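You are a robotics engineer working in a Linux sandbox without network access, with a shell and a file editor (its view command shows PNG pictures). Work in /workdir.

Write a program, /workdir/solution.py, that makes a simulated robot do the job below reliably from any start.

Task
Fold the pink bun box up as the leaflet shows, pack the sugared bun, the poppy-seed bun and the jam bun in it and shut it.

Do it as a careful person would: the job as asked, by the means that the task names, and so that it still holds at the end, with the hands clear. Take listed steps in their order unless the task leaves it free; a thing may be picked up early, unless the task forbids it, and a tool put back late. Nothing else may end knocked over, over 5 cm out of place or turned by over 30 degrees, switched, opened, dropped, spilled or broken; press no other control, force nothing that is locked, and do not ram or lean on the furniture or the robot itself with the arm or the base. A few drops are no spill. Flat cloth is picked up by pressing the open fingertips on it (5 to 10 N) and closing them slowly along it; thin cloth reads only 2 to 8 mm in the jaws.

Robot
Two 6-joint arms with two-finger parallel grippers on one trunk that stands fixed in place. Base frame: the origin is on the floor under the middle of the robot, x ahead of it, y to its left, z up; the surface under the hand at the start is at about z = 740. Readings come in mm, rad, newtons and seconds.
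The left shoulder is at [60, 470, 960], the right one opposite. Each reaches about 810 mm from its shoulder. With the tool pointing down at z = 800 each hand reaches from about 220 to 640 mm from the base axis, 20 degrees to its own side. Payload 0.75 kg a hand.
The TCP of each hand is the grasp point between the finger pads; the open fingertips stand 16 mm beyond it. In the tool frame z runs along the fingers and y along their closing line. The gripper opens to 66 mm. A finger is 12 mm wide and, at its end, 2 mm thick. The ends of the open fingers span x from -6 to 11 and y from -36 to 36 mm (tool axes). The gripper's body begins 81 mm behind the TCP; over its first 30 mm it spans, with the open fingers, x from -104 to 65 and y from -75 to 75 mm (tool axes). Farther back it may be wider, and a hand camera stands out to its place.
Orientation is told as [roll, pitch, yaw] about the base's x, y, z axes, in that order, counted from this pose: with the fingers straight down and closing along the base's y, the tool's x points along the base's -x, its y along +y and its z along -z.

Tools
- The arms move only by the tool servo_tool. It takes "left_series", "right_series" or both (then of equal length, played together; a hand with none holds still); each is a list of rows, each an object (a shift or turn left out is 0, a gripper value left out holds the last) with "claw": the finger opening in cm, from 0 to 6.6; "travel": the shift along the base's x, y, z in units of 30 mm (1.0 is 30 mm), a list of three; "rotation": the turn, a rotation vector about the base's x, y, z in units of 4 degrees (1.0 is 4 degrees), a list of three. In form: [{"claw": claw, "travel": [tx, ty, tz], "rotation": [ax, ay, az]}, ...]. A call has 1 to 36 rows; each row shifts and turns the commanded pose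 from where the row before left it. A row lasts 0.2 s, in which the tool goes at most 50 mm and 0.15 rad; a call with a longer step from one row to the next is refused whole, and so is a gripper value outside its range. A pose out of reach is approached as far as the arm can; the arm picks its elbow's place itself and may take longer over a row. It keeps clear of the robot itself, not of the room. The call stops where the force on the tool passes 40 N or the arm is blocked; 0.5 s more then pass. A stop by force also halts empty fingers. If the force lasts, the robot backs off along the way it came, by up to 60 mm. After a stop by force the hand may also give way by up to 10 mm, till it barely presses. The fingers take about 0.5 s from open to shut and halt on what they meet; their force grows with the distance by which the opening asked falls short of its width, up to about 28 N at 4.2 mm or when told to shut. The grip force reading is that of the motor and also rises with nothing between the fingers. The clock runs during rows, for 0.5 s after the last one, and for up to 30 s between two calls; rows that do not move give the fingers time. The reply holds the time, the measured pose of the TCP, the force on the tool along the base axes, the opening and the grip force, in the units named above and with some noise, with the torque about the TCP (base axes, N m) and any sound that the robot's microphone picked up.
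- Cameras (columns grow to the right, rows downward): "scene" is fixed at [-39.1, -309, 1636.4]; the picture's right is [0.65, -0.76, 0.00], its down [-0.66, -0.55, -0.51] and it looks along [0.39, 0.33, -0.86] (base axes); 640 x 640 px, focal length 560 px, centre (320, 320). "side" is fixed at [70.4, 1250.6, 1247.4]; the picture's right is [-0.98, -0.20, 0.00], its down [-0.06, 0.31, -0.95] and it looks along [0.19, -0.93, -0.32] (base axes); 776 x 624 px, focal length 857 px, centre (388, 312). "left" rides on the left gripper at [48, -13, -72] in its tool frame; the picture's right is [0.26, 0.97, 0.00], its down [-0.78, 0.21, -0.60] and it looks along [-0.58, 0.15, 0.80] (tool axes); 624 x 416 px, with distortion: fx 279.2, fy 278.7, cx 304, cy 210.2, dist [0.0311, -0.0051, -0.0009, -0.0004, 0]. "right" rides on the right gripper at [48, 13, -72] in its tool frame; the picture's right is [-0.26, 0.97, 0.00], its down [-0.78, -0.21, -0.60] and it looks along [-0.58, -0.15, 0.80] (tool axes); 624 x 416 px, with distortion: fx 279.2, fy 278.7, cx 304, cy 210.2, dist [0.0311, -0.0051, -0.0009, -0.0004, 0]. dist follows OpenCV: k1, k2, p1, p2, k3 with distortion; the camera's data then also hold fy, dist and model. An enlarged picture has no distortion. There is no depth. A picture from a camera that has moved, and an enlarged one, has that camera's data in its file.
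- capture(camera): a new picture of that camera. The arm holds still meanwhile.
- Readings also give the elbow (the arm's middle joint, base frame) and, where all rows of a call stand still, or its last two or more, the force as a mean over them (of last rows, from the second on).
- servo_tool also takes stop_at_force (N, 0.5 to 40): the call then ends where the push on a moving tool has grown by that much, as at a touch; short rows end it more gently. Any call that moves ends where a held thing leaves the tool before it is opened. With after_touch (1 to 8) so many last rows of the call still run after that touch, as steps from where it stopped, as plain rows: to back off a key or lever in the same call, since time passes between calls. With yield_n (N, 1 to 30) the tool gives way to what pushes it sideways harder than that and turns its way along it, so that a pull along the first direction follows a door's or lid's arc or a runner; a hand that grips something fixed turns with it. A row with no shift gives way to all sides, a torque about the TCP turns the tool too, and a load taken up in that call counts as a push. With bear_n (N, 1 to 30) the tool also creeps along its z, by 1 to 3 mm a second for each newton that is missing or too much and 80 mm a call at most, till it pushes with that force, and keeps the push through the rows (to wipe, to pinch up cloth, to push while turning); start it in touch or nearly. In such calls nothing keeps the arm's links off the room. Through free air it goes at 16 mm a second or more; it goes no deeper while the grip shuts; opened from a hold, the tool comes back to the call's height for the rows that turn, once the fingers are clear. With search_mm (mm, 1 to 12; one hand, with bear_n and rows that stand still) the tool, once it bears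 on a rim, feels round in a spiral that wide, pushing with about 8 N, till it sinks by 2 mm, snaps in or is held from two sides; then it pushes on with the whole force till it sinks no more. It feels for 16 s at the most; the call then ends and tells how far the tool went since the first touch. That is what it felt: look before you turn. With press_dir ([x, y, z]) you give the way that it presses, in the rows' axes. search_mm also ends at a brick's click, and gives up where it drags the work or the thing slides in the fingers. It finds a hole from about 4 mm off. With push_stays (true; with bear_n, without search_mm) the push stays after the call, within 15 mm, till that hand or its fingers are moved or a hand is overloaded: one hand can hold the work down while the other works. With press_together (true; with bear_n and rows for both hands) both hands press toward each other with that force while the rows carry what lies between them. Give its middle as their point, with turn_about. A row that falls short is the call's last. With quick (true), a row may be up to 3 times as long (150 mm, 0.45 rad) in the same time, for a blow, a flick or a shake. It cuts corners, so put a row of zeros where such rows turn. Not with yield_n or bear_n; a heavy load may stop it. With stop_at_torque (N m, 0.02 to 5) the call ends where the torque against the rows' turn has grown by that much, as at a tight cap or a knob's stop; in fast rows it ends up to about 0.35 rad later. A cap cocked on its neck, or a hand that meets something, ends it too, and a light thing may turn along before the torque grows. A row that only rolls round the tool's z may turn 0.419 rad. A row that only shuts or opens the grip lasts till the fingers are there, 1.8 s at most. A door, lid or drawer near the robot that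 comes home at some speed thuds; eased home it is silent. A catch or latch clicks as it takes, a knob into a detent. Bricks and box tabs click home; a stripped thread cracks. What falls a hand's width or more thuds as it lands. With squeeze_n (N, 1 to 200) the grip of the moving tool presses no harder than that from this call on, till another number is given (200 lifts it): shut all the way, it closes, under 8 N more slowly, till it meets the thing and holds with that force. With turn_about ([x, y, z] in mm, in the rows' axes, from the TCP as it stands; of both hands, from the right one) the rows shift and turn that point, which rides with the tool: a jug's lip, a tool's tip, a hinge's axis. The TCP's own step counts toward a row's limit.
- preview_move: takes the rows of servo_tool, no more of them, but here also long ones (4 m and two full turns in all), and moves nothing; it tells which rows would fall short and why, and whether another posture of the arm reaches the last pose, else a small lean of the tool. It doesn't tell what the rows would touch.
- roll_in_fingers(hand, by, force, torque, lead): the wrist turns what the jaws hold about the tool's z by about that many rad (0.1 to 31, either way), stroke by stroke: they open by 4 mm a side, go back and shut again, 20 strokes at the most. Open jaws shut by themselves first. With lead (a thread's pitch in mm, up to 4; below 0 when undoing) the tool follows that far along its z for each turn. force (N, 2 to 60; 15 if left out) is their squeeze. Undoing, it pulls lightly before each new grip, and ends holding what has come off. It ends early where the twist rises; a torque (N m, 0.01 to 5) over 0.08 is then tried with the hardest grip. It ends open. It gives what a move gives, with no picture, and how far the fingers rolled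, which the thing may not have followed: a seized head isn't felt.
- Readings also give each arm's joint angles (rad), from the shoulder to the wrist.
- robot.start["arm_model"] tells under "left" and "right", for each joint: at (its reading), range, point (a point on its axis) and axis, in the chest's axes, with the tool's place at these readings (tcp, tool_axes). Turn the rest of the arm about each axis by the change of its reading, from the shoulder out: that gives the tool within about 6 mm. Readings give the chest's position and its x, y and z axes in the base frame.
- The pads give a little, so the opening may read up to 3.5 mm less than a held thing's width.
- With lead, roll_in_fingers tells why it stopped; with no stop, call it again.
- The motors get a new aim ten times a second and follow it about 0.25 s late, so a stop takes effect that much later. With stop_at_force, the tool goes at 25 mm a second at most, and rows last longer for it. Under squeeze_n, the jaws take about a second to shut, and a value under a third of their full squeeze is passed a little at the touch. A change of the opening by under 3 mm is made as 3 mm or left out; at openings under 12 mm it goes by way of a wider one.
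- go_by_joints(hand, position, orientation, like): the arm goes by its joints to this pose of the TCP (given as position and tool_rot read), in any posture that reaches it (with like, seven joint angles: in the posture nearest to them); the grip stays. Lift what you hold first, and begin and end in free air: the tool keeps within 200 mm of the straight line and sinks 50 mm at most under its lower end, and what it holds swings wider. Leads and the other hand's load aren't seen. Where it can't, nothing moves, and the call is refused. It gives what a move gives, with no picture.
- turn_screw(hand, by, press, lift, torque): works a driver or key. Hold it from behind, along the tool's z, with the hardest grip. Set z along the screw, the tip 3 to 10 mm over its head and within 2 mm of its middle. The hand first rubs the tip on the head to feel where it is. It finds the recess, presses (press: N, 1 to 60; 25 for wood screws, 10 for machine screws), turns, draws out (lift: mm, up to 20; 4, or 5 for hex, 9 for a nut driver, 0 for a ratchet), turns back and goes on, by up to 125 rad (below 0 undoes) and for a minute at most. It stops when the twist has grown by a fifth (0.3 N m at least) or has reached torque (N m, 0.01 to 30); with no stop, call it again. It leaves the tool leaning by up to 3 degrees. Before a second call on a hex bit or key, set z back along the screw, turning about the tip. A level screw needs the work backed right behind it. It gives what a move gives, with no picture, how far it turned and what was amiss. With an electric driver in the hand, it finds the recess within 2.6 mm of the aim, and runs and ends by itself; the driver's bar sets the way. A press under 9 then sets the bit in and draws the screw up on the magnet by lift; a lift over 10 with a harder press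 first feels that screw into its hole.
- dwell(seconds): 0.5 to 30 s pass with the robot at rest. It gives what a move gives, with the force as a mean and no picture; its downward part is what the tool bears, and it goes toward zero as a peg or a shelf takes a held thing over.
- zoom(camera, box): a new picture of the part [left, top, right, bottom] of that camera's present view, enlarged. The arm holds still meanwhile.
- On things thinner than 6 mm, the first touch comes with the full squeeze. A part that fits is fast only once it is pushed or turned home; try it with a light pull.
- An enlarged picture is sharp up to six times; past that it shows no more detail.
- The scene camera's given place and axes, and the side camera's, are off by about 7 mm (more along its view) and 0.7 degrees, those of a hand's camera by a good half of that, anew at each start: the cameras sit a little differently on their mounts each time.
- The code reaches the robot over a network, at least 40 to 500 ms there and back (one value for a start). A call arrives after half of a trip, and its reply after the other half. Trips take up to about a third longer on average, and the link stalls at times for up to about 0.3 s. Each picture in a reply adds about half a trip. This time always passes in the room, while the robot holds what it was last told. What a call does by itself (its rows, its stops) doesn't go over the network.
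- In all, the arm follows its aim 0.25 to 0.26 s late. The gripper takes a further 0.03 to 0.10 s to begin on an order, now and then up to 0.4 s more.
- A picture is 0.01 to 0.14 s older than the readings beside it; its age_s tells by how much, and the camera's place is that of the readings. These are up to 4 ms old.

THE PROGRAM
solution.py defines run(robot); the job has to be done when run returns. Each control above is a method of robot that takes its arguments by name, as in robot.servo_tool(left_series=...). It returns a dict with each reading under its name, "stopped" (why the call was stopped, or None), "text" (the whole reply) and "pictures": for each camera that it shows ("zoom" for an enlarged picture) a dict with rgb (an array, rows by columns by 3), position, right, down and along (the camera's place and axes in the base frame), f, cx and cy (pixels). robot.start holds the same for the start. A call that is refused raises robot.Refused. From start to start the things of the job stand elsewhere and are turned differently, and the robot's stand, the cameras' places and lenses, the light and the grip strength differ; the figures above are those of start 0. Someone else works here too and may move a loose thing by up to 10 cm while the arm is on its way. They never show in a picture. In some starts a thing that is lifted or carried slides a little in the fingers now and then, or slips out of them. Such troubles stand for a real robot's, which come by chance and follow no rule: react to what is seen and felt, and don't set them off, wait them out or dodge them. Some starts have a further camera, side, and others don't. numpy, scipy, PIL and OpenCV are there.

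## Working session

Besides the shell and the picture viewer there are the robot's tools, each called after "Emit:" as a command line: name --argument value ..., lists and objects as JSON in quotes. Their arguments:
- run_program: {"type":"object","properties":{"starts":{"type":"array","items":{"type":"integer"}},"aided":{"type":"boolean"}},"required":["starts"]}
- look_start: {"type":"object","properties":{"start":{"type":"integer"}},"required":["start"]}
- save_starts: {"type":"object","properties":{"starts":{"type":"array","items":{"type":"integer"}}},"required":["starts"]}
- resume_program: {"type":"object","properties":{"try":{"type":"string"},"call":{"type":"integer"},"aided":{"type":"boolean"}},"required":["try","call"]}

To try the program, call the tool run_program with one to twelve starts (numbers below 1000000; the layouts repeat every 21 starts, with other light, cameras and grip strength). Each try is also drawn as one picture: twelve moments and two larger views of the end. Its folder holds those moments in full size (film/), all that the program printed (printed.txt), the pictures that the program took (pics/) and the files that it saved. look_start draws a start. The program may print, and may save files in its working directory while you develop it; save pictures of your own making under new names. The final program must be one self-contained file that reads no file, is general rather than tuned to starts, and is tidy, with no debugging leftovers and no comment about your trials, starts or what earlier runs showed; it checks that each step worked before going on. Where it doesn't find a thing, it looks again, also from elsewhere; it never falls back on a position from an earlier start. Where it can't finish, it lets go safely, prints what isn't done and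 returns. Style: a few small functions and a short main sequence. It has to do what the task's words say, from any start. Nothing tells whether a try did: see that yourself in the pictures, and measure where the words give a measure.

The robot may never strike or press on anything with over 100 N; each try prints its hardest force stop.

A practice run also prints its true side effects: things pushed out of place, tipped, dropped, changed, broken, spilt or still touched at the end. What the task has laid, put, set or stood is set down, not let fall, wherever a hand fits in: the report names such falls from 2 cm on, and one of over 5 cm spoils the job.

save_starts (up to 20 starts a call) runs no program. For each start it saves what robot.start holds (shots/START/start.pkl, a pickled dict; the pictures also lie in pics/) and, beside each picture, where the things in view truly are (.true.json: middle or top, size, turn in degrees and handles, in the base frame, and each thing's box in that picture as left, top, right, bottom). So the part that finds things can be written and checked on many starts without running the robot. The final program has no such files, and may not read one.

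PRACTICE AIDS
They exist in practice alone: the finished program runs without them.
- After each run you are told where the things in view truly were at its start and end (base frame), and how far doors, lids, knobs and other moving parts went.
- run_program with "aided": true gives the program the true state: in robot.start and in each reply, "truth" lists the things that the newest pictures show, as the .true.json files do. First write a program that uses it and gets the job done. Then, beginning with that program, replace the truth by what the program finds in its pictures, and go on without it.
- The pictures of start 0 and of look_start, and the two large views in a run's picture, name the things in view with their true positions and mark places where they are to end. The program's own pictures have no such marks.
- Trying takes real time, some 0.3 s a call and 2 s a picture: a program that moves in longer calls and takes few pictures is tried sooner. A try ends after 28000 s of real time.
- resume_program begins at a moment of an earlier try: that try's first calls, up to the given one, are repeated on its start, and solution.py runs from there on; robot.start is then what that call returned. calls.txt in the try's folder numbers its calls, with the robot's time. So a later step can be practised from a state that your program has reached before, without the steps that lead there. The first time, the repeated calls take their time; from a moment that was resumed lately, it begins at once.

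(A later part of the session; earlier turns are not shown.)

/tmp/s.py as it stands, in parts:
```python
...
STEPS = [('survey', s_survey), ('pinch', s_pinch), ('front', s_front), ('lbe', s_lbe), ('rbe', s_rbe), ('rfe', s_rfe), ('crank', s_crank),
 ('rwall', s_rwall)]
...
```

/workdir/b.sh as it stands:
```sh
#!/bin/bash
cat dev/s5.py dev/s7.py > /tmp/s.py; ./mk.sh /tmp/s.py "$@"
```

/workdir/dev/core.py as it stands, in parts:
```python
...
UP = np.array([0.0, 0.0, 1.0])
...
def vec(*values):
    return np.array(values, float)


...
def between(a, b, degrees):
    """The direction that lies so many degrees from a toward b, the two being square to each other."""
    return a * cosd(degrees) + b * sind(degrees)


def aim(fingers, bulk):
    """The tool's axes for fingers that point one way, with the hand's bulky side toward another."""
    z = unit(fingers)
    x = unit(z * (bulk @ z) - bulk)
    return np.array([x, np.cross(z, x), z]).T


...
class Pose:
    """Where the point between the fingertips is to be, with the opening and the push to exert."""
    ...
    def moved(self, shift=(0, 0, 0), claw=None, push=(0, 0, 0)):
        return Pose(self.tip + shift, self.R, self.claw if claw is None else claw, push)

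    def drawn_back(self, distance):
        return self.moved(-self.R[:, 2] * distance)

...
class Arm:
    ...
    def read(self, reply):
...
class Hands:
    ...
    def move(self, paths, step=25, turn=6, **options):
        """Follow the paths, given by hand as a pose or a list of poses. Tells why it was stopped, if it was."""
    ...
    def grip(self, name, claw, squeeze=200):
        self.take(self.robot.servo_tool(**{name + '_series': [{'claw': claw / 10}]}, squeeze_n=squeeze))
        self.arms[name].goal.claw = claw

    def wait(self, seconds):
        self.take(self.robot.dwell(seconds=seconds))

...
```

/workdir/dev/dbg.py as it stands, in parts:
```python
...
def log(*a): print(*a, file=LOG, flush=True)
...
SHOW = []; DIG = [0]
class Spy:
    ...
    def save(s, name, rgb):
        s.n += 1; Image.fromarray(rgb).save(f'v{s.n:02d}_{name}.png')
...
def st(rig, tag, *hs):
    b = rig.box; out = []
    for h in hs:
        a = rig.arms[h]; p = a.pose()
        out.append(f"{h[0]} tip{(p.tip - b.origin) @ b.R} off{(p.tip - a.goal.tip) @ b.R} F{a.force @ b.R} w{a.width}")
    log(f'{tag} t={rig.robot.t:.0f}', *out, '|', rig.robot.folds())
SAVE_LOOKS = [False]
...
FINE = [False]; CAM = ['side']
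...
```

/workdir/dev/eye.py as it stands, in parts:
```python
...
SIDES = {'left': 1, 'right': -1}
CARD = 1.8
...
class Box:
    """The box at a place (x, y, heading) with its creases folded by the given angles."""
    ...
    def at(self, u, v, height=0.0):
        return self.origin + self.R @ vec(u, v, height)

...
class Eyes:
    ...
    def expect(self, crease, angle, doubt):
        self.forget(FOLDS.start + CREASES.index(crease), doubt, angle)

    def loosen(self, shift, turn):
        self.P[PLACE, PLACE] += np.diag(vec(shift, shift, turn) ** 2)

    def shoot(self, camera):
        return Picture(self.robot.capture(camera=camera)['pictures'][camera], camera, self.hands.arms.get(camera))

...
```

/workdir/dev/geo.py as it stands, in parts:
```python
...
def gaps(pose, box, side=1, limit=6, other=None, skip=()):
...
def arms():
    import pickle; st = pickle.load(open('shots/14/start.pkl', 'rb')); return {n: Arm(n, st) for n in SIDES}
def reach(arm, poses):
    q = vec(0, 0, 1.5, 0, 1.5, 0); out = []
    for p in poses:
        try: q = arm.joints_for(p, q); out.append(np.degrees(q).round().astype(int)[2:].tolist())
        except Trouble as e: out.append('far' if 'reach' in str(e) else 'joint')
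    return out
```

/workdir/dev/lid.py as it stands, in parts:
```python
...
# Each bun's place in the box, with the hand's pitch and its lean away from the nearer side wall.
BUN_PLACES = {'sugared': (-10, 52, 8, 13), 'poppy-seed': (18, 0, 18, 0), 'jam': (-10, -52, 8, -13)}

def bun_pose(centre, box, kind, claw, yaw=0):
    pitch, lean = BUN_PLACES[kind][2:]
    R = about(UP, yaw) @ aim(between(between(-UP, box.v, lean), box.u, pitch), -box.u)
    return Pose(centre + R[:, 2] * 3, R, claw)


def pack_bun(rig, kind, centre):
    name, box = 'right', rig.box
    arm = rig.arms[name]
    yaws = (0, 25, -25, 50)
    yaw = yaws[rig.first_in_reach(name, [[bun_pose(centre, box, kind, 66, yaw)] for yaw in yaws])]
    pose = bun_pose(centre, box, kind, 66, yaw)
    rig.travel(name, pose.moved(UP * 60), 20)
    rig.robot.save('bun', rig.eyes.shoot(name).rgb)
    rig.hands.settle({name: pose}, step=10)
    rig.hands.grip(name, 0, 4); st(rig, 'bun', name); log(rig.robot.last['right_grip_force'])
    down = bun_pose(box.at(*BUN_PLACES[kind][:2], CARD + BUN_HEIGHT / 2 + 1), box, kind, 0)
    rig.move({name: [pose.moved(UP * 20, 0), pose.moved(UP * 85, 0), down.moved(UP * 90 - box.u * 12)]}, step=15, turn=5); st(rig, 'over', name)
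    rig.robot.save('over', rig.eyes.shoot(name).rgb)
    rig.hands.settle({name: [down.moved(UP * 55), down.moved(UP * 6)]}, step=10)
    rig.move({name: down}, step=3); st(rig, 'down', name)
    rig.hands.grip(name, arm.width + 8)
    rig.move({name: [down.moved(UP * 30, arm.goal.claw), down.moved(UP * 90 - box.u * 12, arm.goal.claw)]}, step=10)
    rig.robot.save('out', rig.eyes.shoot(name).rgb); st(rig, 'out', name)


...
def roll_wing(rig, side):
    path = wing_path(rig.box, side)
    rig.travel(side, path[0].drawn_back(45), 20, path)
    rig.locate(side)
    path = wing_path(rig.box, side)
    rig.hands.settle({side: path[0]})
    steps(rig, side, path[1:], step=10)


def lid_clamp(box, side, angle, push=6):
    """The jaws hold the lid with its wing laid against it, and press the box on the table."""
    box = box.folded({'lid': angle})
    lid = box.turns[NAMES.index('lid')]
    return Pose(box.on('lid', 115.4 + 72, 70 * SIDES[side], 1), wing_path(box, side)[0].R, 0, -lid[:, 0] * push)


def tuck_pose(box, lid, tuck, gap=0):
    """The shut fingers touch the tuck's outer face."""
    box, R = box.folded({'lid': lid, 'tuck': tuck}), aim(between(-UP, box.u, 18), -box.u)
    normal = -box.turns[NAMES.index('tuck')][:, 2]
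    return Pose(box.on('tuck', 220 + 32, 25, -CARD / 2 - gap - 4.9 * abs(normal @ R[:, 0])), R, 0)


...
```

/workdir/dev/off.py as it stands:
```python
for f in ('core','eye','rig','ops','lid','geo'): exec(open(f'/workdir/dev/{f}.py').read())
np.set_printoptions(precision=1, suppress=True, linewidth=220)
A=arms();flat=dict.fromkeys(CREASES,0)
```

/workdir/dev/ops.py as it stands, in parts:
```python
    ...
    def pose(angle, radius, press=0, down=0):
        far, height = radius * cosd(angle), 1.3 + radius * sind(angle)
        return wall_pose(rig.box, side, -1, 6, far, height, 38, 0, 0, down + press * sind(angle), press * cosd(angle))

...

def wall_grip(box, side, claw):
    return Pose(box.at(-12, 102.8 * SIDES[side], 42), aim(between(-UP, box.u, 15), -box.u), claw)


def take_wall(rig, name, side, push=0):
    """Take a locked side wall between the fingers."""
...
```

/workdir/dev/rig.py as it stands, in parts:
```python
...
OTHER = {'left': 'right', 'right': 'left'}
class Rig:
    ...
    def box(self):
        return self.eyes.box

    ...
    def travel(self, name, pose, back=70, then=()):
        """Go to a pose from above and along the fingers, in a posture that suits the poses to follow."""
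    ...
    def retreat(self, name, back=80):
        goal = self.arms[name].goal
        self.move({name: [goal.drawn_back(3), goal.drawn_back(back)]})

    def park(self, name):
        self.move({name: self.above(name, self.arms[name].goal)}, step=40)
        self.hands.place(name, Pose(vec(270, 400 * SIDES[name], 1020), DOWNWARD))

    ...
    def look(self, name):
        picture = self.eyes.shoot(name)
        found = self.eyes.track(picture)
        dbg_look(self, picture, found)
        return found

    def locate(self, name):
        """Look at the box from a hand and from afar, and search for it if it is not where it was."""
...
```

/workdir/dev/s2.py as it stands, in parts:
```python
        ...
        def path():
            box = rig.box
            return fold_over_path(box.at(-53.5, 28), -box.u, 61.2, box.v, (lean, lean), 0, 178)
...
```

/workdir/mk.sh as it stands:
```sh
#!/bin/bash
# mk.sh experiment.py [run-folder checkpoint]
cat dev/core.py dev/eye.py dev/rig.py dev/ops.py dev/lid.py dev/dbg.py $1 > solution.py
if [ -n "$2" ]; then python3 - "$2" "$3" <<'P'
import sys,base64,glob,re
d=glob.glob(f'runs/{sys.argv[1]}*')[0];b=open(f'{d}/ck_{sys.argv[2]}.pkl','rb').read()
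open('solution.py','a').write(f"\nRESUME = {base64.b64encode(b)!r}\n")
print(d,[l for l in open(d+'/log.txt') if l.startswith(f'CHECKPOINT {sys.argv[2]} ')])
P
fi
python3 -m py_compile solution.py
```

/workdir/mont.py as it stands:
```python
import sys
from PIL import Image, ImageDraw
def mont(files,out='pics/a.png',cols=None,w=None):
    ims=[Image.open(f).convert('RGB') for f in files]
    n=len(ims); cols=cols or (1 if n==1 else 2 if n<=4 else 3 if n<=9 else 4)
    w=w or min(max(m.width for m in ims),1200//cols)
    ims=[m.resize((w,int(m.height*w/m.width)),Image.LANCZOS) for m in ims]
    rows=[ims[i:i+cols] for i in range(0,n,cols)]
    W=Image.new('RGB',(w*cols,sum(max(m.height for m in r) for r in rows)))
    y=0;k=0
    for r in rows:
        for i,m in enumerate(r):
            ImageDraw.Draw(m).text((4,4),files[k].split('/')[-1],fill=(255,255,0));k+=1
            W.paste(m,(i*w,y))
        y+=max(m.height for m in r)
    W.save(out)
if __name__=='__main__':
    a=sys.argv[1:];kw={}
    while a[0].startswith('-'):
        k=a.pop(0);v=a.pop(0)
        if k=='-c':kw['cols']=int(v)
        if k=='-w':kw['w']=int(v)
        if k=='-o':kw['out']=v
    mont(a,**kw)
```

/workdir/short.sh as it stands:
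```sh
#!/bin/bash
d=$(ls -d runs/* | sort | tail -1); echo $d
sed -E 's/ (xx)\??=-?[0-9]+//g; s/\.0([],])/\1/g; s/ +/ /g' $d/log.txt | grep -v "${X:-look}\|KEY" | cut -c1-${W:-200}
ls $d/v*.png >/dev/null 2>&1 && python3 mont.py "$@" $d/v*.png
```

```bash
cd /workdir && cat dev/geo.py && tail -30 runs/074*/log.txt | cut -c1-220 && python3 - <<'E'
import json,glob
f=sorted(glob.glob('shots/10/pics/*scene.true.json'))[0]
for t in json.load(open(f))[:40] if isinstance(json.load(open(f)),list) else json.load(open(f))['things']:
    if 'box' not in t['name']: print(t)
E
```

```text
"""Offline clearance tool."""
from scipy.spatial import ConvexHull
def hand_parts(w, side):
    P = {}
    for s, n in ((1, 'f+'), (-1, 'f-')):
        pts = []
        for d, x0, x1, y0, y1 in ((0, -4.9, 4.9, 0, 2.3), (50, -23, 15, 4.9, 24), (66, -34, 24, 6.5, 26.5)):
            pts += [(x, s * (w / 2 + y), -d) for x in (x0, x1) for y in (y0, y1)]
        P[n] = pts
        P['c' + n[1]] = [(x, s * (w / 2 + y), -d) for x in (-32, 22) for y in (7, 27) for d in (66, 87)]
    B = lambda x, y, d: [(a, b, -c) for a in x for b in y for c in d]
    P['rail'] = B((-32, 22), (-78, 78), (86, 115)); P['cam'] = B((33, 57), (-13 * side - 13, -13 * side + 13), (82, 107))
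    P['motor'] = B((-50, 8), (-24, 24), (100, 150)); P['brk'] = B((-80, -45), (-15, 15), (120, 150))
    P['d405'] = [(x, y, -d) for x, d in ((-116, 108), (-80, 128), (-96, 156), (-135, 138)) for y in (-26, 26)]
    P['wrist'] = B((-48, 20), (-32, 32), (150, 240))
    return {k: np.array(v, float) for k, v in P.items()}
def surface(pts, n=5):
    h = ConvexHull(pts); out = []
    for t in pts[h.simplices]:
        out += [(t[0] * i + t[1] * j + t[2] * (n - i - j)) / n for i in range(n + 1) for j in range(n + 1 - i)]
    return np.array(out)
_g = np.mgrid[-290:290:3, -290:290:3].reshape(2, -1).T
_fine = outline_samples(1.5)
CLOUD_PANEL = np.concatenate([np.full(MASKS[i][_g[:, 1] + 300, _g[:, 0] + 300].sum(), i) for i in range(len(PANELS))] + [_fine[0]])
CLOUD = np.vstack([np.c_[_g, _g[:, 0] * 0][MASKS[i][_g[:, 1] + 300, _g[:, 0] + 300]] for i in range(len(PANELS))] + [_fine[1]]).astype(float)
def short(k): return ''.join(w[0] for w in k.split()) if ' ' in k else k
def gaps(pose, box, side=1, limit=6, other=None, skip=()):
    out = {}; C = (box.points(CLOUD_PANEL, CLOUD) - pose.tip) @ pose.R
    if other is not None: O = (np.vstack([surface(p) for p in hand_parts(other.claw, -side).values()]) @ other.R.T + other.tip - pose.tip) @ pose.R
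    for n, pts in hand_parts(pose.claw, side).items():
        eq = ConvexHull(pts).equations; d = (C @ eq[:, :3].T + eq[:, 3]).max(1) - 0.9
        for i in np.unique(CLOUD_PANEL[d < limit]): out[f'{n}/{short(NAMES[i])}'] = d[CLOUD_PANEL == i].min()
        W = pts @ pose.R.T + pose.tip
        if W[:, 2].min() - TABLE < limit: out[n + '/table'] = W[:, 2].min() - TABLE
        S = surface(pts) @ pose.R.T + pose.tip; g = np.maximum(S[:, 0] - 152, S[:, 2] - 882).min()
        if g < limit + 10: out[n + '/STAND'] = g
        if other is not None:
            g = (O @ eq[:, :3].T + eq[:, 3]).max(1).min()
            if g < limit + 20: out[n + '/HAND'] = g
    return {k: round(float(v)) for k, v in out.items() if not any(k.startswith(s) for s in skip)}
def draw(items, out='pics/a.png', views=((200, 25), (270, 5)), size=330, k=0.75):
    cols = []
    for box, poses in items:
        col = []
        for az, el in views:
            f = -vec(cosd(az) * cosd(el), sind(az) * cosd(el), sind(el)); r = unit(np.cross(f, UP)); dn = np.cross(f, r)
            c = box.at(0, 0, 70) * .5 + poses[0][0].tip * .5 + UP * 20; polys = []
            for i, (_, _, _, o) in enumerate(PANELS.values()): polys.append((box.points(np.full(len(o), i), np.c_[o, o[:, 0] * 0]), (230, 150, 170)))
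            for pose, side in poses:
                for pts in hand_parts(pose.claw, side).values():
                    W = pts @ pose.R.T + pose.tip
                    polys += [(W[t], (110, 110, 120)) for t in ConvexHull(pts).simplices]
            im = np.full((size, size, 3), 255, np.uint8); Z = np.full((size, size), 1e9); yy, xx = np.mgrid[:size, :size]
            for P, colr in polys:
                q = np.c_[(P - c) @ r * k + size / 2, (P - c) @ dn * k + size / 2]; z = (P - c) @ f
                m = cv2.fillPoly(np.zeros((size, size), np.uint8), [np.round(q).astype(np.int32)], 1) > 0
                co = np.linalg.lstsq(np.c_[q, np.ones(len(q))], z, rcond=None)[0]; zz = np.clip(co[0] * xx + co[1] * yy + co[2], z.min(), z.max()); m &= zz < Z
                nrm = np.linalg.svd(P - P.mean(0))[2][2]; Z[m] = zz[m]; im[m] = np.array(colr) * (.55 + .45 * abs(nrm @ unit(vec(.3, .5, .8))))
            col.append(im)
        cols.append(np.vstack(col))
    cv2.imwrite(out, np.hstack(cols)[..., ::-1])
class Fake:
    start = {}
def arms():
    import pickle; st = pickle.load(open('shots/14/start.pkl', 'rb')); return {n: Arm(n, st) for n in SIDES}
def reach(arm, poses):
    q = vec(0, 0, 1.5, 0, 1.5, 0); out = []
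    for p in poses:
        try: q = arm.joints_for(p, q); out.append(np.degrees(q).round().astype(int)[2:].tolist())
        except Trouble as e: out.append('far' if 'reach' in str(e) else 'joint')
    return out
== linner
   look left True 54 / 57 [348.8  53.   -0.2] front=91 back=85 lbe=91 lfe=94 li=17 rbe=90 rfe=90 ro=89 rt=95 ri=89
path t=681 l tip[  8.6 136.6   7.7] off[ 2.6 -0.1  0.7] F[ 2.3 -1.6  0.4] w0.0 | [348.0, 53.0, 741.0] -1 t0 front?=91 back?=86 lbe=88 lfe=89 lt=22 li=156
path t=700 l tip[  5.5 157.9  22.1] off[-0.5  2.2  0.4] F[-2.2  2.5  5.4] w65.4 | [348.0, 53.0, 741.0] 0 t0 front?=91 back?=86 lbe=88 lfe=89 lt=9 li=92
path t=702 l tip[  1.3 145.6  22.2] off[-4.7 -0.1  0.6] F[-2.5  6.4  4.8] w66.0 | [347.0, 52.0, 741.0] 0 t0 front?=91 back?=86 lbe=88 lfe=89 lt=9 li=92
path t=705 l tip[  3.2 144.2  33.7] off[-2.8 -0.  -1.6] F[ 3.   4.5 -0.6] w66.0 | [348.0, 51.0, 741.0] -1 t0 front?=91 back?=86 lbe=88 lfe=89 lo=10 lt=9 li=92
path t=709 l tip[ 4.  94.4 85.9] off[-2.   0.3  1.9] F[-2.5  4.8  7.7] w65.2 | [348.0, 51.0, 741.0] -1 t0 front?=91 back?=86 lbe=88 lfe=89 lo=76 lt=9 li=92
   look left True 107 / 115 [349.   52.4  -0.1] front=91 back=86 lbe=90 lfe=94 lo=39 lt=9 li=92 rbe=90 rfe=90 ro=89 rt=95 ri=89
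outer t=715 l tip[  5.7 158.5 131.4] off[-0.4  1.1 -1.2] F[ 0.2  0.4 -1.3] w66.0 | [348.0, 51.0, 741.0] -1 t0 front=91 back=86 lbe?=88 lfe?=89 lo?=76 lt=9 li=92
TRUE [348.0, 51.0, 741.0] -1 t0 front=91 back=86 lbe?=88 lfe?=89 lo?=76 lt=9 li=92
CHECKPOINT linner 421
== lrise
   look left True 76 / 85 [348.9  52.2  -0.1] front=91 back=86 lbe=90 lfe=94 lo=39 lt=9 li=92 rbe=90 rfe=90 ro=89 rt=95 ri=89
path t=739 l tip[-12.4 103.   59.4] off[-1.1  1.8 -1.4] F[-0.9  1.9 -1.2] w66.0 | [348.0, 52.0, 741.0] -1 t0 front?=91 back?=86 lbe=89 lfe=89 lo=88 lt=9 li=93
CHEAT left front ear 89.4 94
CHEAT left outer 88.4 39
TRUE [348.0, 52.0, 741.0] -1 t0 front?=91 back?=86 lbe=89 lfe=89 lo=88 lt=9 li=93
CHECKPOINT lrise 436
== llock
path t=744 l tip[ -9.1 103.5  49.6] off[-0.8  0.3 -0.3] F[ 0.6  1.2 29.3] w66.0 | [348.0, 52.0, 741.0] 0 t0 front?=91.1 back?=85.6 lbe=91.5 lfe=90.8 lo=90.5 lt=74.8 li=100.1
let go t=747 l tip[ -9.3 102.   50.5] off[-2.   1.5 -2.4] F[0.2 0.8 5.6] w66.0 | [348.0, 52.0, 741.0] 0 t0 front?=91.1 back?=85.6 lbe=89.4 lfe=89.4 lo=88.3 lt=66.6 li=85.4
path t=766 r tip[ 3.7 85.  23.5] off[0.7 1.3 3.5] F[-3.6 -5.2  0.1] w0.0 | [348.0, 52.0, 741.0] 0 t0 front=91.0 back=85.8 lbe=89.4 lfe=89.5 lo=88.9 lt=65.0 li=95.5
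path t=768 l tip[-10.9 100.5  51.2] off[-3.8 -0.4 -1.7] F[-1.1  0.8  5.2] w66.0 | [346.0, 51.0, 741.0] -2 t0 front=91.0 back=85.8 lbe=89.4 lfe=89.5 lo=89.0 lt=61.7 li=100.3
path t=771 r tip[  3.5 102.   14.5] off[0.5 0.3 2.5] F[ 0.7 -5.  -0.4] w0.0 | [347.0, 54.0, 741.0] -2 t0 front=91.0 back=85.8 lbe=89.9 lfe=89.9 lo=90.4 lt=68.6 li=111.5
  TEXT 774.6 heard: click, click
  KEY heard click, click
press t=775 l tip[ -8.7 103.4  48.9] off[-1.3  1.3 -3. ] F[ 1.7  3.4 10.4] w66.0 | [350.0, 55.0, 741.0] 0 t0 front=90.9 back=87.6 lbe=90.0 lfe=90.0 lo=90.4 lt=87.3 li=93.1
CHEAT left top 87.3 9
TRUE [350.0, 55.0, 741.0] 0 t0 front=90.9 back=87.6 lbe=90.0 lfe=90.0 lo=90.4 lt=87.3 li=93.1
CHECKPOINT llock 455
{'name': 'sugared bun', 'centre': [425.0, -267.0, 762.0], 'size': [51.0, 50.0, 24.0], 'yaw': -126.0, 'tilt': 0, 'foot_top_z': [750.0, 774.0], 'box': [242, 229, 269, 251]}
{'name': 'poppy-seed bun', 'centre': [357.0, -216.0, 762.0], 'size': [51.0, 50.0, 24.0], 'yaw': -57.0, 'tilt': 0, 'foot_top_z': [750.0, 774.0], 'box': [279, 240, 307, 262]}
{'name': 'jam bun', 'centre': [289.0, -165.0, 762.0], 'size': [51.0, 50.0, 24.0], 'yaw': 14.0, 'tilt': 0, 'foot_top_z': [750.0, 774.0], 'box': [319, 251, 348, 274]}
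{'name': 'bun platter', 'centre': [357.0, -216.0, 745.0], 'size': [104.0, 260.0, 10.0], 'yaw': 54.0, 'tilt': 0, 'foot_top_z': [740.0, 750.0], 'box': [225, 233, 364, 290]}
```

```bash
cd /workdir && python3 - <<'E'
import re
s=open('dev/ops.py').read()
s=s.replace('''def wall_grip(box, side, claw):''','''def leave_locked(rig, side):
    far, inward = OTHER[side], -rig.box.v * SIDES[side]
    rig.move({far: rig.arms[far].goal.moved(inward * 25 + UP * 10)})
    rig.retreat(far, 90)
    goal = rig.arms[side].goal
    rig.move({side: [goal.moved(), goal.moved(UP * 15), goal.moved(UP * 15).drawn_back(60)]}, step=8)
    for crease in ('outer', 'top', 'inner', 'back ear', 'front ear'):
        rig.eyes.expect(f'{side} {crease}', 90, 1)
    rig.eyes.expect('back', 87, 2)
    rig.eyes.loosen(5, 3)


def wall_grip(box, side, claw):''')
open('dev/ops.py','w').write(s)
s=open('dev/lid.py').read()
s=s.replace("BUN_PLACES = {'sugared': (-10, 52, 8, 13), 'poppy-seed': (18, 0, 18, 0), 'jam': (-10, -52, 8, -13)}","BUN_PLACES = {'sugared': (-6, 54, 5, 13), 'poppy-seed': (14, 0, 16, 0), 'jam': (-6, -54, 5, -13)}")
s=s.replace("return Pose(centre + R[:, 2] * 3, R, claw)","return Pose(centre + R[:, 2] * 2, R, claw)")
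s=s.replace("aim(between(-UP, box.u, 18), -box.u)","aim(between(-UP, box.u, 11), -box.u)")
open('dev/lid.py','w').write(s)
E
cat >> dev/s7.py <<'E'
def s_lfree(rig):
    SAVE_LOOKS[0] = 1; SHOW[:] = 'back front lid tuck lw rw'.split(); DIG[0] = 0
    leave_locked(rig, 'left'); rig.park('left'); rig.locate('right')
def s_buns(rig):
    SAVE_LOOKS[0] = 1; SHOW[:] = 'back front lid tuck lw rw'.split(); DIG[0] = 0
    for kind in BUN_PLACES:
        pack_bun(rig, kind, vec(*rig.robot.truth[kind + ' bun']['centre']))
        log({k: (t['centre'], t['tilt']) for k, t in rig.robot.truth.items() if 'bun' in k})
STEPS += [('lfree', s_lfree), ('buns', s_buns)]
E
cat > /tmp/t.py <<'E'
exec(open('/workdir/dev/off.py').read())
ang={**flat,'front':91,'back':88}
for s in SIDES:
    for c in ('outer','top','inner','back ear','front ear'): ang[f'{s} {c}']=90
b=Box(vec(350,55,0),ang)
for k in BUN_PLACES:
    for claw in (50,58):
        p=bun_pose(b.at(*BUN_PLACES[k][:2],CARD+13),b,k,claw); print(k,claw,gaps(p,b,-1,8),reach(A['right'],[p]))
E
python3 /tmp/t.py; ./b.sh 074 llock
```

```text
sugared 50 {'f+/base': 4, 'f+/front': 5, 'f+/table': 6, 'c+/front': 8} [[35, 1, 64, -116]]
sugared 58 {'f+/base': 3, 'f+/front': 5, 'f+/table': 5, 'c+/front': 8, 'f-/lt': 6, 'f-/li': 6} [[35, 1, 64, -116]]
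poppy-seed 50 {'cam/lid': 8} [[46, -16, 66, -109]]
poppy-seed 58 {'cam/lid': 8} [[46, -16, 66, -109]]
jam 50 {'f-/base': 4, 'f-/front': 5, 'f-/table': 6, 'c-/front': 8} [[44, -10, 83, -115]]
jam 58 {'f+/rt': 6, 'f+/ri': 6, 'f-/base': 3, 'f-/front': 5, 'f-/table': 5, 'c-/front': 8} [[44, -10, 83, -115]]
runs/074_start10 ['CHECKPOINT llock 455\n']
```

Emit:
resume_program --try "074_start10" --call 455 --aided true

```text
start 10: the program ran to its end; ended at 897 s after 69 calls; force stops 0; side effects: none; picture: runs/075_start10/film.png
truly, at the start (base frame, mm): pink bun box middle [320.0, 189.0, 741.0], turned -112.0 degrees; sugared bun middle [425.0, -267.0, 762.0], turned -126.0 degrees; pink bun box inside top [324.0, 188.0, 742.0], turned -112.0 degrees; poppy-seed bun middle [357.0, -216.0, 762.0], turned -57.0 degrees; jam bun middle [289.0, -165.0, 762.0], turned 14.0 degrees; bun platter middle [357.0, -216.0, 745.0], turned 54.0 degrees; pink bun box right inner wall middle [244.0, 1.0, 741.0], turned to 0.0 degrees (shut 90.0, open 0.0); pink bun box right outer wall middle [269.0, 62.0, 741.0], turned to -0.0 degrees (shut 90.0, open 0.0); pink bun box right front ear middle [196.0, 102.0, 741.0], turned to -0.0 degrees (shut 90.0, open 0.0); pink bun box right wall top middle [256.0, 31.0, 741.0], turned to 0.0 degrees (shut 90.0, open 0.0); pink bun box right back ear middle [349.0, 40.0, 741.0], turned to 0.0 degrees (shut 90.0, open 0.0); pink bun box front wall middle [242.0, 221.0, 741.0], turned to 0.0 degrees (shut 90.0, open 0.0); pink bun box right lid wing middle [432.0, 14.0, 741.0], turned to 0.0 degrees (shut 90.0, open 0.0); pink bun box back wall middle [399.0, 157.0, 741.0], turned to -0.0 degrees (shut 90.0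, open 0.0); pink bun box lid middle [476.0, 126.0, 741.0], turned to -0.0 degrees (shut 90.0, open 0.0); pink bun box left front ear middle [291.0, 338.0, 741.0], turned to -0.0 degrees (shut 90.0, open 0.0)
truly, at the end (base frame, mm): pink bun box middle [353.0, 71.0, 741.0], turned -91.0 degrees; sugared bun middle [346.0, 118.0, 754.0], turned -129.0 degrees; pink bun box inside top [357.0, 71.0, 742.0], turned -91.0 degrees; poppy-seed bun middle [367.0, 62.0, 754.0], turned -58.0 degrees; jam bun middle [288.0, -170.0, 762.0], turned 15.0 degrees; pink bun box right wall top middle [351.0, -33.0, 803.0], turned to 94.5 degrees (shut 90.0, open 0.0); pink bun box right inner wall middle [351.0, -30.0, 772.0], turned to 85.0 degrees (shut 90.0, open 0.0); pink bun box right lid wing middle [406.0, -51.0, 856.0], turned to 0.2 degrees (shut 90.0, open 0.0); pink bun box right outer wall middle [351.0, -35.0, 772.0], turned to 89.6 degrees (shut 90.0, open 0.0); pink bun box right back ear middle [381.0, -34.0, 771.0], turned to 89.6 degrees (shut 90.0, open 0.0); pink bun box lid middle [408.0, 70.0, 855.0], turned to -0.5 degrees (shut 90.0, open 0.0); pink bun box front wall middle [300.0, 72.0, 772.0], turned to 90.7 degrees (shut 90.0, open 0.0); pink bun box tuck flap middle [410.0, 69.0, 936.0], turned to -0.0 degrees (shut 90.0, open 0.0); pink bun box back wall middle [407.0, 70.0, 772.0], turned to 89.3 degrees (shut 90.0, open 0.0); pink bun box left wall top middle [355.0, 174.0, 803.0], turned to 86.2 degrees (shut 90.0, open 0.0); pink bun box left inner wall middle [355.0, 171.0, 773.0], turned to 93.1 degrees (shut 90.0, open 0.0)
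truly, parts that move: pink bun box right inner wall turns from 90 (shut) to 0 (open) degrees: 0 at the start, 0 to 85.2 on the way, 85 at the end; pink bun box right outer wall turns from 90 (shut) to 0 (open) degrees: -0 at the start, -0 to 90.4 on the way, 89.6 at the end; pink bun box right front ear turns from 90 (shut) to 0 (open) degrees: -0 at the start, -0 to 90 on the way, 89.5 at the end; pink bun box right wall top turns from 90 (shut) to 0 (open) degrees: 0 at the start, 0 to 95.6 on the way, 94.5 at the end; pink bun box right back ear turns from 90 (shut) to 0 (open) degrees: 0 at the start, 0 to 90 on the way, 89.6 at the end; pink bun box front wall turns from 90 (shut) to 0 (open) degrees: 0 at the start, 0 to 91.2 on the way, 90.7 at the end; pink bun box right lid wing turns from 90 (shut) to 0 (open) degrees: 0 at the start, 0 to 0.2 on the way, 0.2 at the end; pink bun box back wall turns from 90 (shut) to 0 (open) degrees: -0 at the start, -0 to 89.3 on the way, 89.3 at the end
```

```bash
cd /workdir && X=zzz W=260 ./short.sh
```

```text
runs/075_start10
== lfree
 look right True 37 / 56 [351.1 51.2 0.9] front=91 back=88 lbe=90 lfe=90 lo=90 lt=90 li=90 rbe=90 rfe=90 ro=89 rt=95 ri=89
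TRUE [349, 52, 741] -1 t0 front=91 back=89
CHECKPOINT lfree 464
== buns
bun t=805 r tip[ 69.8 -317.4 20.3] off[0.7 1.5 0.3] F[-0. -0. -0.3] w46.2 | [349, 52, 741] -1 t0 front?=91 back?=89
4.2
over t=813 r tip[-20.1 56.5 107.7] off[-2.2 2. 4.8] F[ -5. -10.3 0.6] w45.4 | [352, 57, 741] 2 t0 front=91 back=89
down t=822 r tip[-7.3 54.4 14. ] off[-1.4 -0. 1.1] F[-5.1 -8.7 0.4] w45.4 | [352, 57, 741] 2 t0 front=91 back=89
out t=827 r tip[-18.9 54.8 101.8] off[-1.1 0.3 -1.1] F[-1.6 -3.5 -1. ] w53.4 | [352, 57, 741] 2 t0 front=91 back=89
{'sugared bun': ([343, 104, 754], 0), 'poppy-seed bun': ([357, -216, 762], 0), 'jam bun': ([289, -165, 762], 0), 'bun platter': ([357, -216, 745], 0), 'bun box leaflet': ([698, -169, 883], 0)}
bun t=843 r tip[ 2.6 -267.1 20.3] off[0.4 0.1 0.2] F[ 0.6 0.2 -0.6] w47.8 | [352, 57, 741] 2 t0 front=91 back=89
5.9
over t=849 r tip[ 1.5 1.5 103.7] off[-1. 1.5 0.8] F[ 0.7 2.8 -0.1] w45.2 | [352, 57, 741] 2 t0 front=91 back=89
down t=859 r tip[15.8 1.9 13.4] off[1.3 1.9 0.6] F[1.2 4. 0.1] w45.2 | [352, 57, 741] 2 t0 front=91 back=89
out t=863 r tip[ 4.7 -0.8 104.1] off[ 2.1 -0.8 1.2] F[-0.8 -0.6 -0.6] w53.2 | [352, 57, 741] 2 t0 front=91 back=89
{'sugared bun': ([343, 105, 754], 0), 'poppy-seed bun': ([367, 50, 754], 0), 'jam bun': ([289, -165, 762], 0), 'bun platter': ([357, -216, 745], 0), 'bun box leaflet': ([698, -169, 883], 0)}
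bun t=876 r tip[ -65.1 -215.4 20.4] off[0.2 0.2 0.3] F[-0.1 -0.3 0.1] w49.6 | [352, 57, 741] 2 t0 front=91 back=89
1.6
 STOP 878.1 stopped in row 4 (right hand): the held thing left the tool; the commanded pose is now the measured one
over t=878 r tip[ -64.3 -214.6 55. ] off[0. 0. 0.] F[ 0.3 -0.4 0.1] w27.8 | [352, 57, 741] 2 t0 front=91 back=89
down t=891 r tip[ -6.9 -55.8 11.4] off[-1.1 -1.3 -1.5] F[-1.7 -2.1 -0.6] w0.0 | [353, 71, 741] -1 t0 front=91 back=89
out t=895 r tip[-18. -53.3 100.7] off[-0.2 1.2 -2.2] F[ 3.7 5.4 -0.9] w8.0 | [353, 71, 741] -1 t0 front=91 back=89
{'sugared bun': ([346, 118, 754], 0), 'poppy-seed bun': ([367, 62, 754], 0), 'jam bun': ([288, -170, 762], 0), 'bun platter': ([357, -216, 745], 0), 'bun box leaflet': ([698, -169, 883], 0)}
CHEAT place [353. 71. -1.] [351.1 51.2 0.9]
TRUE [353, 71, 741] -1 t0 front=91 back=89
CHECKPOINT buns 524
```

View /workdir/pics/a.png

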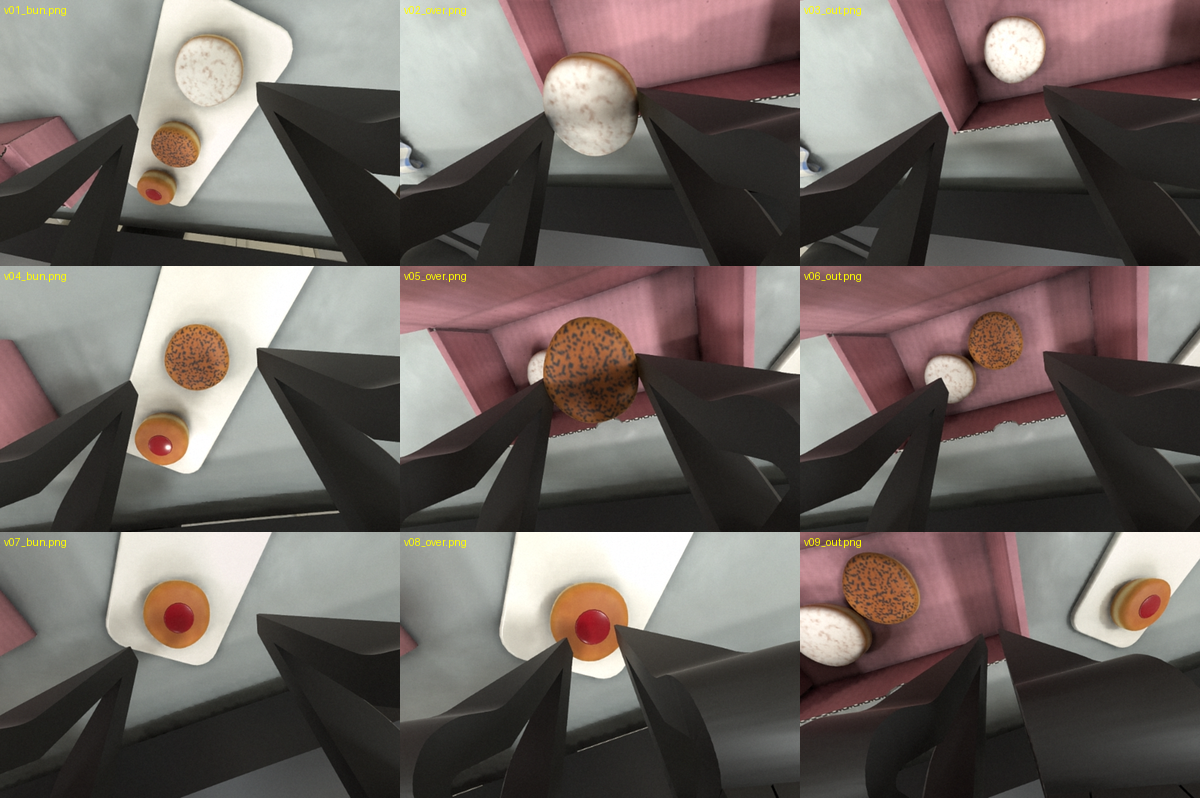

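```bash
cd /workdir && python3 - <<'E'
s=open('dev/lid.py').read()
s=s.replace("""    rig.hands.grip(name, 0, 4); st(rig, 'bun', name); log(rig.robot.last['right_grip_force'])
""","""    rig.hands.grip(name, 0, 3.5); st(rig, 'bun', name); log(rig.robot.last['right_grip_force'])
    rig.hands.wait(1); st(rig, 'bun', name); log(rig.robot.last['right_grip_force'])
""")
s=s.replace("""[pose.moved(UP * 20, 0), pose.moved(UP * 85, 0), down.moved(UP * 90 - box.u * 12)]""","""[pose.moved(UP * 20, 0), pose.moved(UP * 50, 0), Pose(box.at(-18, -180, 92), down.R, 0), down.moved(UP * 80 - box.u * 12)]""")
s=s.replace("    rig.robot.save('bun', rig.eyes.shoot(name).rgb)\n","").replace("    rig.robot.save('over', rig.eyes.shoot(name).rgb)\n","")
s=s.replace("""    rig.robot.save('out', rig.eyes.shoot(name).rgb); st(rig, 'out', name)""","""    rig.look(name); st(rig, 'out', name)
    rig.move({name: Pose(box.at(-18, -180, 110), down.R, 66)}, step=35)""")
s=s.replace("rig.travel(side, path[0].drawn_back(45), 20, path)","rig.travel(side, path[0].drawn_back(45), 20, path + [lid_clamp(rig.box, side, a) for a in (0, 30, 60)])")
open('dev/lid.py','w').write(s)
E
cat >> dev/s7.py <<'E'
def s_rwing(rig):
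    SAVE_LOOKS[0] = 1; SHOW[:] = 'back front lid tuck lw rw'.split(); DIG[0] = 0
    rig.park('right')
    take_wall(rig, 'left', 'left', 10)
    FINE[0] = (2, 5, 8)
    roll_wing(rig, 'right')
    rig.hands.grip('right', 0)
    rig.move({'right': lid_clamp(rig.box, 'right', 0)}); st(rig, 'clamp', 'right')
    rig.eyes.expect('right wing', 177, 1)
STEPS += [('rwing', s_rwing)]
E
./b.sh 075 lfree
```

```text
runs/075_start10 ['CHECKPOINT lfree 464\n']
```

Emit:
resume_program --try "075_start10" --call 464 --aided true

```text
start 10: the program ran to its end; ended at 960 s after 102 calls; force stops 0; side effects: bb box left side is still touched; bb box left inner is still touched; bb box right dust is still touched; picture: runs/076_start10/film.png
truly, at the start (base frame, mm): pink bun box middle [320.0, 189.0, 741.0], turned -112.0 degrees; sugared bun middle [425.0, -267.0, 762.0], turned -126.0 degrees; pink bun box inside top [324.0, 188.0, 742.0], turned -112.0 degrees; poppy-seed bun middle [357.0, -216.0, 762.0], turned -57.0 degrees; jam bun middle [289.0, -165.0, 762.0], turned 14.0 degrees; bun platter middle [357.0, -216.0, 745.0], turned 54.0 degrees; pink bun box right inner wall middle [244.0, 1.0, 741.0], turned to 0.0 degrees (shut 90.0, open 0.0); pink bun box right outer wall middle [269.0, 62.0, 741.0], turned to -0.0 degrees (shut 90.0, open 0.0); pink bun box right front ear middle [196.0, 102.0, 741.0], turned to -0.0 degrees (shut 90.0, open 0.0); pink bun box right wall top middle [256.0, 31.0, 741.0], turned to 0.0 degrees (shut 90.0, open 0.0); pink bun box right back ear middle [349.0, 40.0, 741.0], turned to 0.0 degrees (shut 90.0, open 0.0); pink bun box front wall middle [242.0, 221.0, 741.0], turned to 0.0 degrees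 (shut 90.0, open 0.0); pink bun box right lid wing middle [432.0, 14.0, 741.0], turned to 0.0 degrees (shut 90.0, open 0.0); pink bun box back wall middle [399.0, 157.0, 741.0], turned to -0.0 degrees (shut 90.0, open 0.0); pink bun box lid middle [476.0, 126.0, 741.0], turned to -0.0 degrees (shut 90.0, open 0.0); pink bun box left front ear middle [291.0, 338.0, 741.0], turned to -0.0 degrees (shut 90.0, open 0.0)
truly, at the end (base frame, mm): pink bun box middle [349.0, 77.0, 741.0], turned -94.0 degrees; sugared bun middle [348.0, 132.0, 754.0], turned -130.0 degrees; pink bun box inside top [353.0, 77.0, 742.0], turned -94.0 degrees; poppy-seed bun middle [368.0, 74.0, 754.0], turned -60.0 degrees; jam bun middle [289.0, -171.0, 762.0], turned 15.0 degrees; pink bun box left wall top middle [357.0, 180.0, 803.0], turned to 86.2 degrees (shut 90.0, open 0.0); pink bun box left inner wall middle [357.0, 178.0, 773.0], turned to 94.3 degrees (shut 90.0, open 0.0); pink bun box left outer wall middle [357.0, 182.0, 772.0], turned to 90.0 degrees (shut 90.0, open 0.0); pink bun box right lid wing middle [379.0, -46.0, 855.0], turned to 17.0 degrees (shut 90.0, open 0.0); pink bun box left lid wing middle [404.0, 194.0, 856.0], turned to 0.3 degrees (shut 90.0, open 0.0); pink bun box lid middle [395.0, 73.0, 855.0], turned to 5.2 degrees (shut 90.0, open 0.0); pink bun box right wall top middle [341.0, -27.0, 803.0], turned to 94.2 degrees (shut 90.0, open 0.0); pink bun box tuck flap middle [386.0, 74.0, 935.0], turned to -0.0 degrees (shut 90.0, open 0.0); pink bun box front wall middle [296.0, 81.0, 772.0], turned to 90.5 degrees (shut 90.0, open 0.0); pink bun box right inner wall middle [341.0, -24.0, 772.0], turned to 85.2 degrees (shut 90.0, open 0.0); pink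 bun box right outer wall middle [341.0, -29.0, 772.0], turned to 89.6 degrees (shut 90.0, open 0.0)
truly, parts that move: pink bun box right inner wall turns from 90 (shut) to 0 (open) degrees: 0 at the start, 0 to 85.2 on the way, 85.2 at the end; pink bun box right outer wall turns from 90 (shut) to 0 (open) degrees: -0 at the start, -0 to 89.6 on the way, 89.6 at the end; pink bun box right front ear turns from 90 (shut) to 0 (open) degrees: -0 at the start, -0 to -0 on the way, -0 at the end; pink bun box right wall top turns from 90 (shut) to 0 (open) degrees: 0 at the start, 0 to 95 on the way, 94.2 at the end; pink bun box right back ear turns from 90 (shut) to 0 (open) degrees: 0 at the start, 0 to 89.7 on the way, 89.5 at the end; pink bun box front wall turns from 90 (shut) to 0 (open) degrees: 0 at the start, 0 to 90.9 on the way, 90.5 at the end; pink bun box right lid wing turns from 90 (shut) to 0 (open) degrees: 0 at the start, 0 to 24.3 on the way, 17 at the end; pink bun box back wall turns from 90 (shut) to 0 (open) degrees: -0 at the start, -0 to 91.2 on the way, 91.2 at the end
```

```bash
cd /workdir && X=zzz W=260 ./short.sh
```

```text
runs/076_start10
== buns
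bun t=808 r tip[ 70.5 -318.1 20.1] off[1.4 0.7 0.1] F[-0.4 0.1 -0.8] w48.0 | [349, 52, 741] -1 t0 front?=91 back?=89
1.3
bun t=810 r tip[ 70.4 -318.6 20.1] off[1.4 0.3 0.1] F[ 0.3 -0.1 0.1] w46.0 | [349, 52, 741] -1 t0 front?=91 back?=89
1.8
over t=817 r tip[-17. 55.4 92.4] off[ 0.8 0.9 -0.5] F[-3.1 -7.7 -1.5] w46.0 | [349, 52, 741] -1 t0 front=91 back?=89
down t=826 r tip[-5.6 56. 11.1] off[ 0.3 1.6 -1.8] F[ 5.6 11.7 0.8] w46.0 | [349, 52, 741] -1 t0 front=91 back?=89
 look right True 39 / 57 [351.6 53.1 0.2] front=91 back=88 lbe=90 lfe=90 lo=90 lt=90 li=90 rbe=90 rfe=90 ro=89 rt=95 ri=89
out t=831 r tip[-16.8 54.7 106. ] off[2.3 2.4 3.1] F[-1.9 -4. -0.3] w54.0 | [348, 52, 741] -1 t0 front=91 back?=89
{'sugared bun': ([345, 104, 754], 0), 'poppy-seed bun': ([357, -216, 762], 0), 'jam bun': ([289, -165, 762], 0), 'bun platter': ([357, -216, 745], 0), 'bun box leaflet': ([698, -169, 883], 0)}
bun t=845 r tip[ 4.7 -268.8 20.4] off[-0.3 0.3 0.3] F[-0.4 0. -0.3] w47.6 | [348, 52, 741] -1 t0 front=91 back?=89
7.1
bun t=847 r tip[ 4.8 -268.7 20.4] off[-0.2 0.4 0.3] F[0.1 0.5 0.1] w46.0 | [348, 52, 741] -1 t0 front=91 back?=89
2.1
over t=853 r tip[ 5.4 1.1 94.3] off[2.9 1.1 1.4] F[2.2 3.9 0.8] w46.0 | [348, 52, 741] -1 t0 front=91 back?=89
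down t=862 r tip[14.3 -1.5 13.7] off[-0.3 -1.5 0.8] F[-1.9 -4.8 -0.6] w46.0 | [348, 52, 741] -1 t0 front=91 back?=89
 look right True 59 / 72 [351.5 53.7 -0. ] front=91 back=89 lbe=90 lfe=90 lo=90 lt=90 li=90 rbe=90 rfe=90 ro=89 rt=95 ri=89
out t=867 r tip[ 3.1 -1.9 101.3] off[ 0.4 -1.3 -1.5] F[ 0.4 1.1 -0.9] w54.0 | [348, 52, 741] -1 t0 front=91 back=89
{'sugared bun': ([344, 107, 754], 0), 'poppy-seed bun': ([367, 50, 754], 0), 'jam bun': ([289, -165, 762], 0), 'bun platter': ([357, -216, 745], 0), 'bun box leaflet': ([698, -169, 883], 0)}
bun t=884 r tip[ -62.2 -219. 20.8] off[0. 0.2 0.8] F[-0.1 0.4 -0.2] w46.8 | [348, 52, 741] -1 t0 front=91 back=89
0.4
bun t=886 r tip[ -61.9 -218.2 20.7] off[0.3 1. 0.7] F[1. 2.3 0.1] w45.8 | [348, 52, 741] -1 t0 front=91 back=89
2.8
 STOP 887.7 stopped in row 4 (right hand): the held thing left the tool; the commanded pose is now the measured one
over t=888 r tip[ -61.9 -217.9 56.9] off[0. 0. 0.] F[-0.4 0.2 1.1] w28.8 | [348, 52, 741] -1 t0 front=91 back=89
down t=899 r tip[ -7.3 -54.7 12.7] off[-1.5 -0.2 -0.1] F[ 3.1 6.7 -0.6] w0.0 | [351, 84, 741] -5 t0 front=91 back=89
 look right False 0 / 50 [351.5 53.7 -0. ] front=91 back=89 lbe=90 lfe=90 lo=90 lt=90 li=90 rbe=90 rfe=90 ro=89 rt=95 ri=89
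out t=903 r tip[-17.9 -55.4 104.4] off[-0.1 -0.9 1.6] F[-1.8 -5. 0. ] w8.0 | [350, 78, 741] -4 t0 front=91 back=89
{'sugared bun': ([348, 133, 754], 0), 'poppy-seed bun': ([368, 75, 754], 0), 'jam bun': ([289, -171, 762], 0), 'bun platter': ([357, -216, 745], 0), 'bun box leaflet': ([698, -169, 883], 0)}
CHEAT place [350. 78. -4.] [351.5 53.7 -0. ]
TRUE [350, 78, 741] -4 t0 front=91 back=89
CHECKPOINT buns 526
== rwing
 look left True 57 / 71 [351.3 77.7 -3.7] front=91 back=89 lbe=90 lfe=90 lo=90 lt=90 li=90 rbe=90 rfe=90 ro=89 rt=95 ri=89
gripped t=925 l tip[-11.9 103.5 41.7] off[ 0.1 0.7 -0.3] F[-1.5 2.3 7.9] w5.6 | [350, 77, 741] -4 t0 front=91 back=89
 look right True 91 / 94 [351.3 77.8 -3.6] front=91 back=89 lbe=90 lfe=90 lo=90 lt=90 li=90 rbe=90 rfe=90 ro=89 rt=95 ri=89
 0 t=943 r tip[ 68.8 -124.4 135.9] off[1. 1.8 1.3] F[ 2.2 1.6 -1. ] w4.2 | [350, 77, 741] -4 t0 front=91 back=89 rw=1
 1 t=944 r tip[ 61.9 -127.7 135.6] off[ 1.8 -0.1 0.9] F[-0.9 -0.6 -0.3] w19.2 | [350, 77, 741] -4 t0 front=91 back=91 rw=8
 2 t=946 r tip[ 57.9 -123.2 136.3] off[ 4.9 -2.2 1.5] F[-0.4 -2.1 0.7] w33.0 | [350, 77, 741] -4 t0 front=91 back=91 rw=16
 3 t=948 r tip[ 56.9 -111.6 138.3] off[ 8.3 -3.4 3.3] F[ 0.9 -2. 1.8] w42.2 | [349, 77, 742] -4 t0 front=91 back=91 rw=23
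 4 t=949 r tip[ 59.2 -97.7 138.3] off[11.3 -4.9 3.4] F[ 2.7 -0.7 0. ] w42.0 | [349, 77, 742] -4 t0 front=91 back=91 lid=10 rw=23
 5 t=951 r tip[ 59.8 -85.8 137.5] off[11.5 -5. 2.6] F[ 2. -1. -0.7] w34.0 | [349, 77, 742] -4 t0 front=91 back=91 lid=10 rw=24
 6 t=953 r tip[ 60. -77.5 138.2] off[ 9.6 -4. 3.3] F[ 1.9 -1.4 0.6] w23.8 | [349, 77, 742] -4 t0 front=91 back=91 lid=9 rw=24
 7 t=954 r tip[ 60.5 -72.7 137.9] off[ 7.9 -2.9 3.1] F[ 0.9 -1.6 0.6] w13.6 | [349, 77, 741] -4 t0 front=91 back=91 lid=8 rw=20
 8 t=955 r tip[ 61.6 -70.5 138.4] off[ 7.8 -1.9 3.6] F[1.7 0.1 0.2] w9.2 | [349, 77, 741] -4 t0 front=91 back=91 lid=6 rw=18
clamp t=958 r tip[ 56.4 -73.2 131. ] off[ 1.9 -3.2 -3.8] F[-0.9 -2.1 3. ] w0.0 | [349, 77, 741] -4 t0 front=90 back?=91 lid=5 rw=17
CHEAT lid 5.2 0
CHEAT left inner 94.3 90
CHEAT right wing 17.0 177
TRUE [349, 77, 741] -4 t0 front=90 back?=91 lid=5 rw=17
CHECKPOINT rwing 566
```

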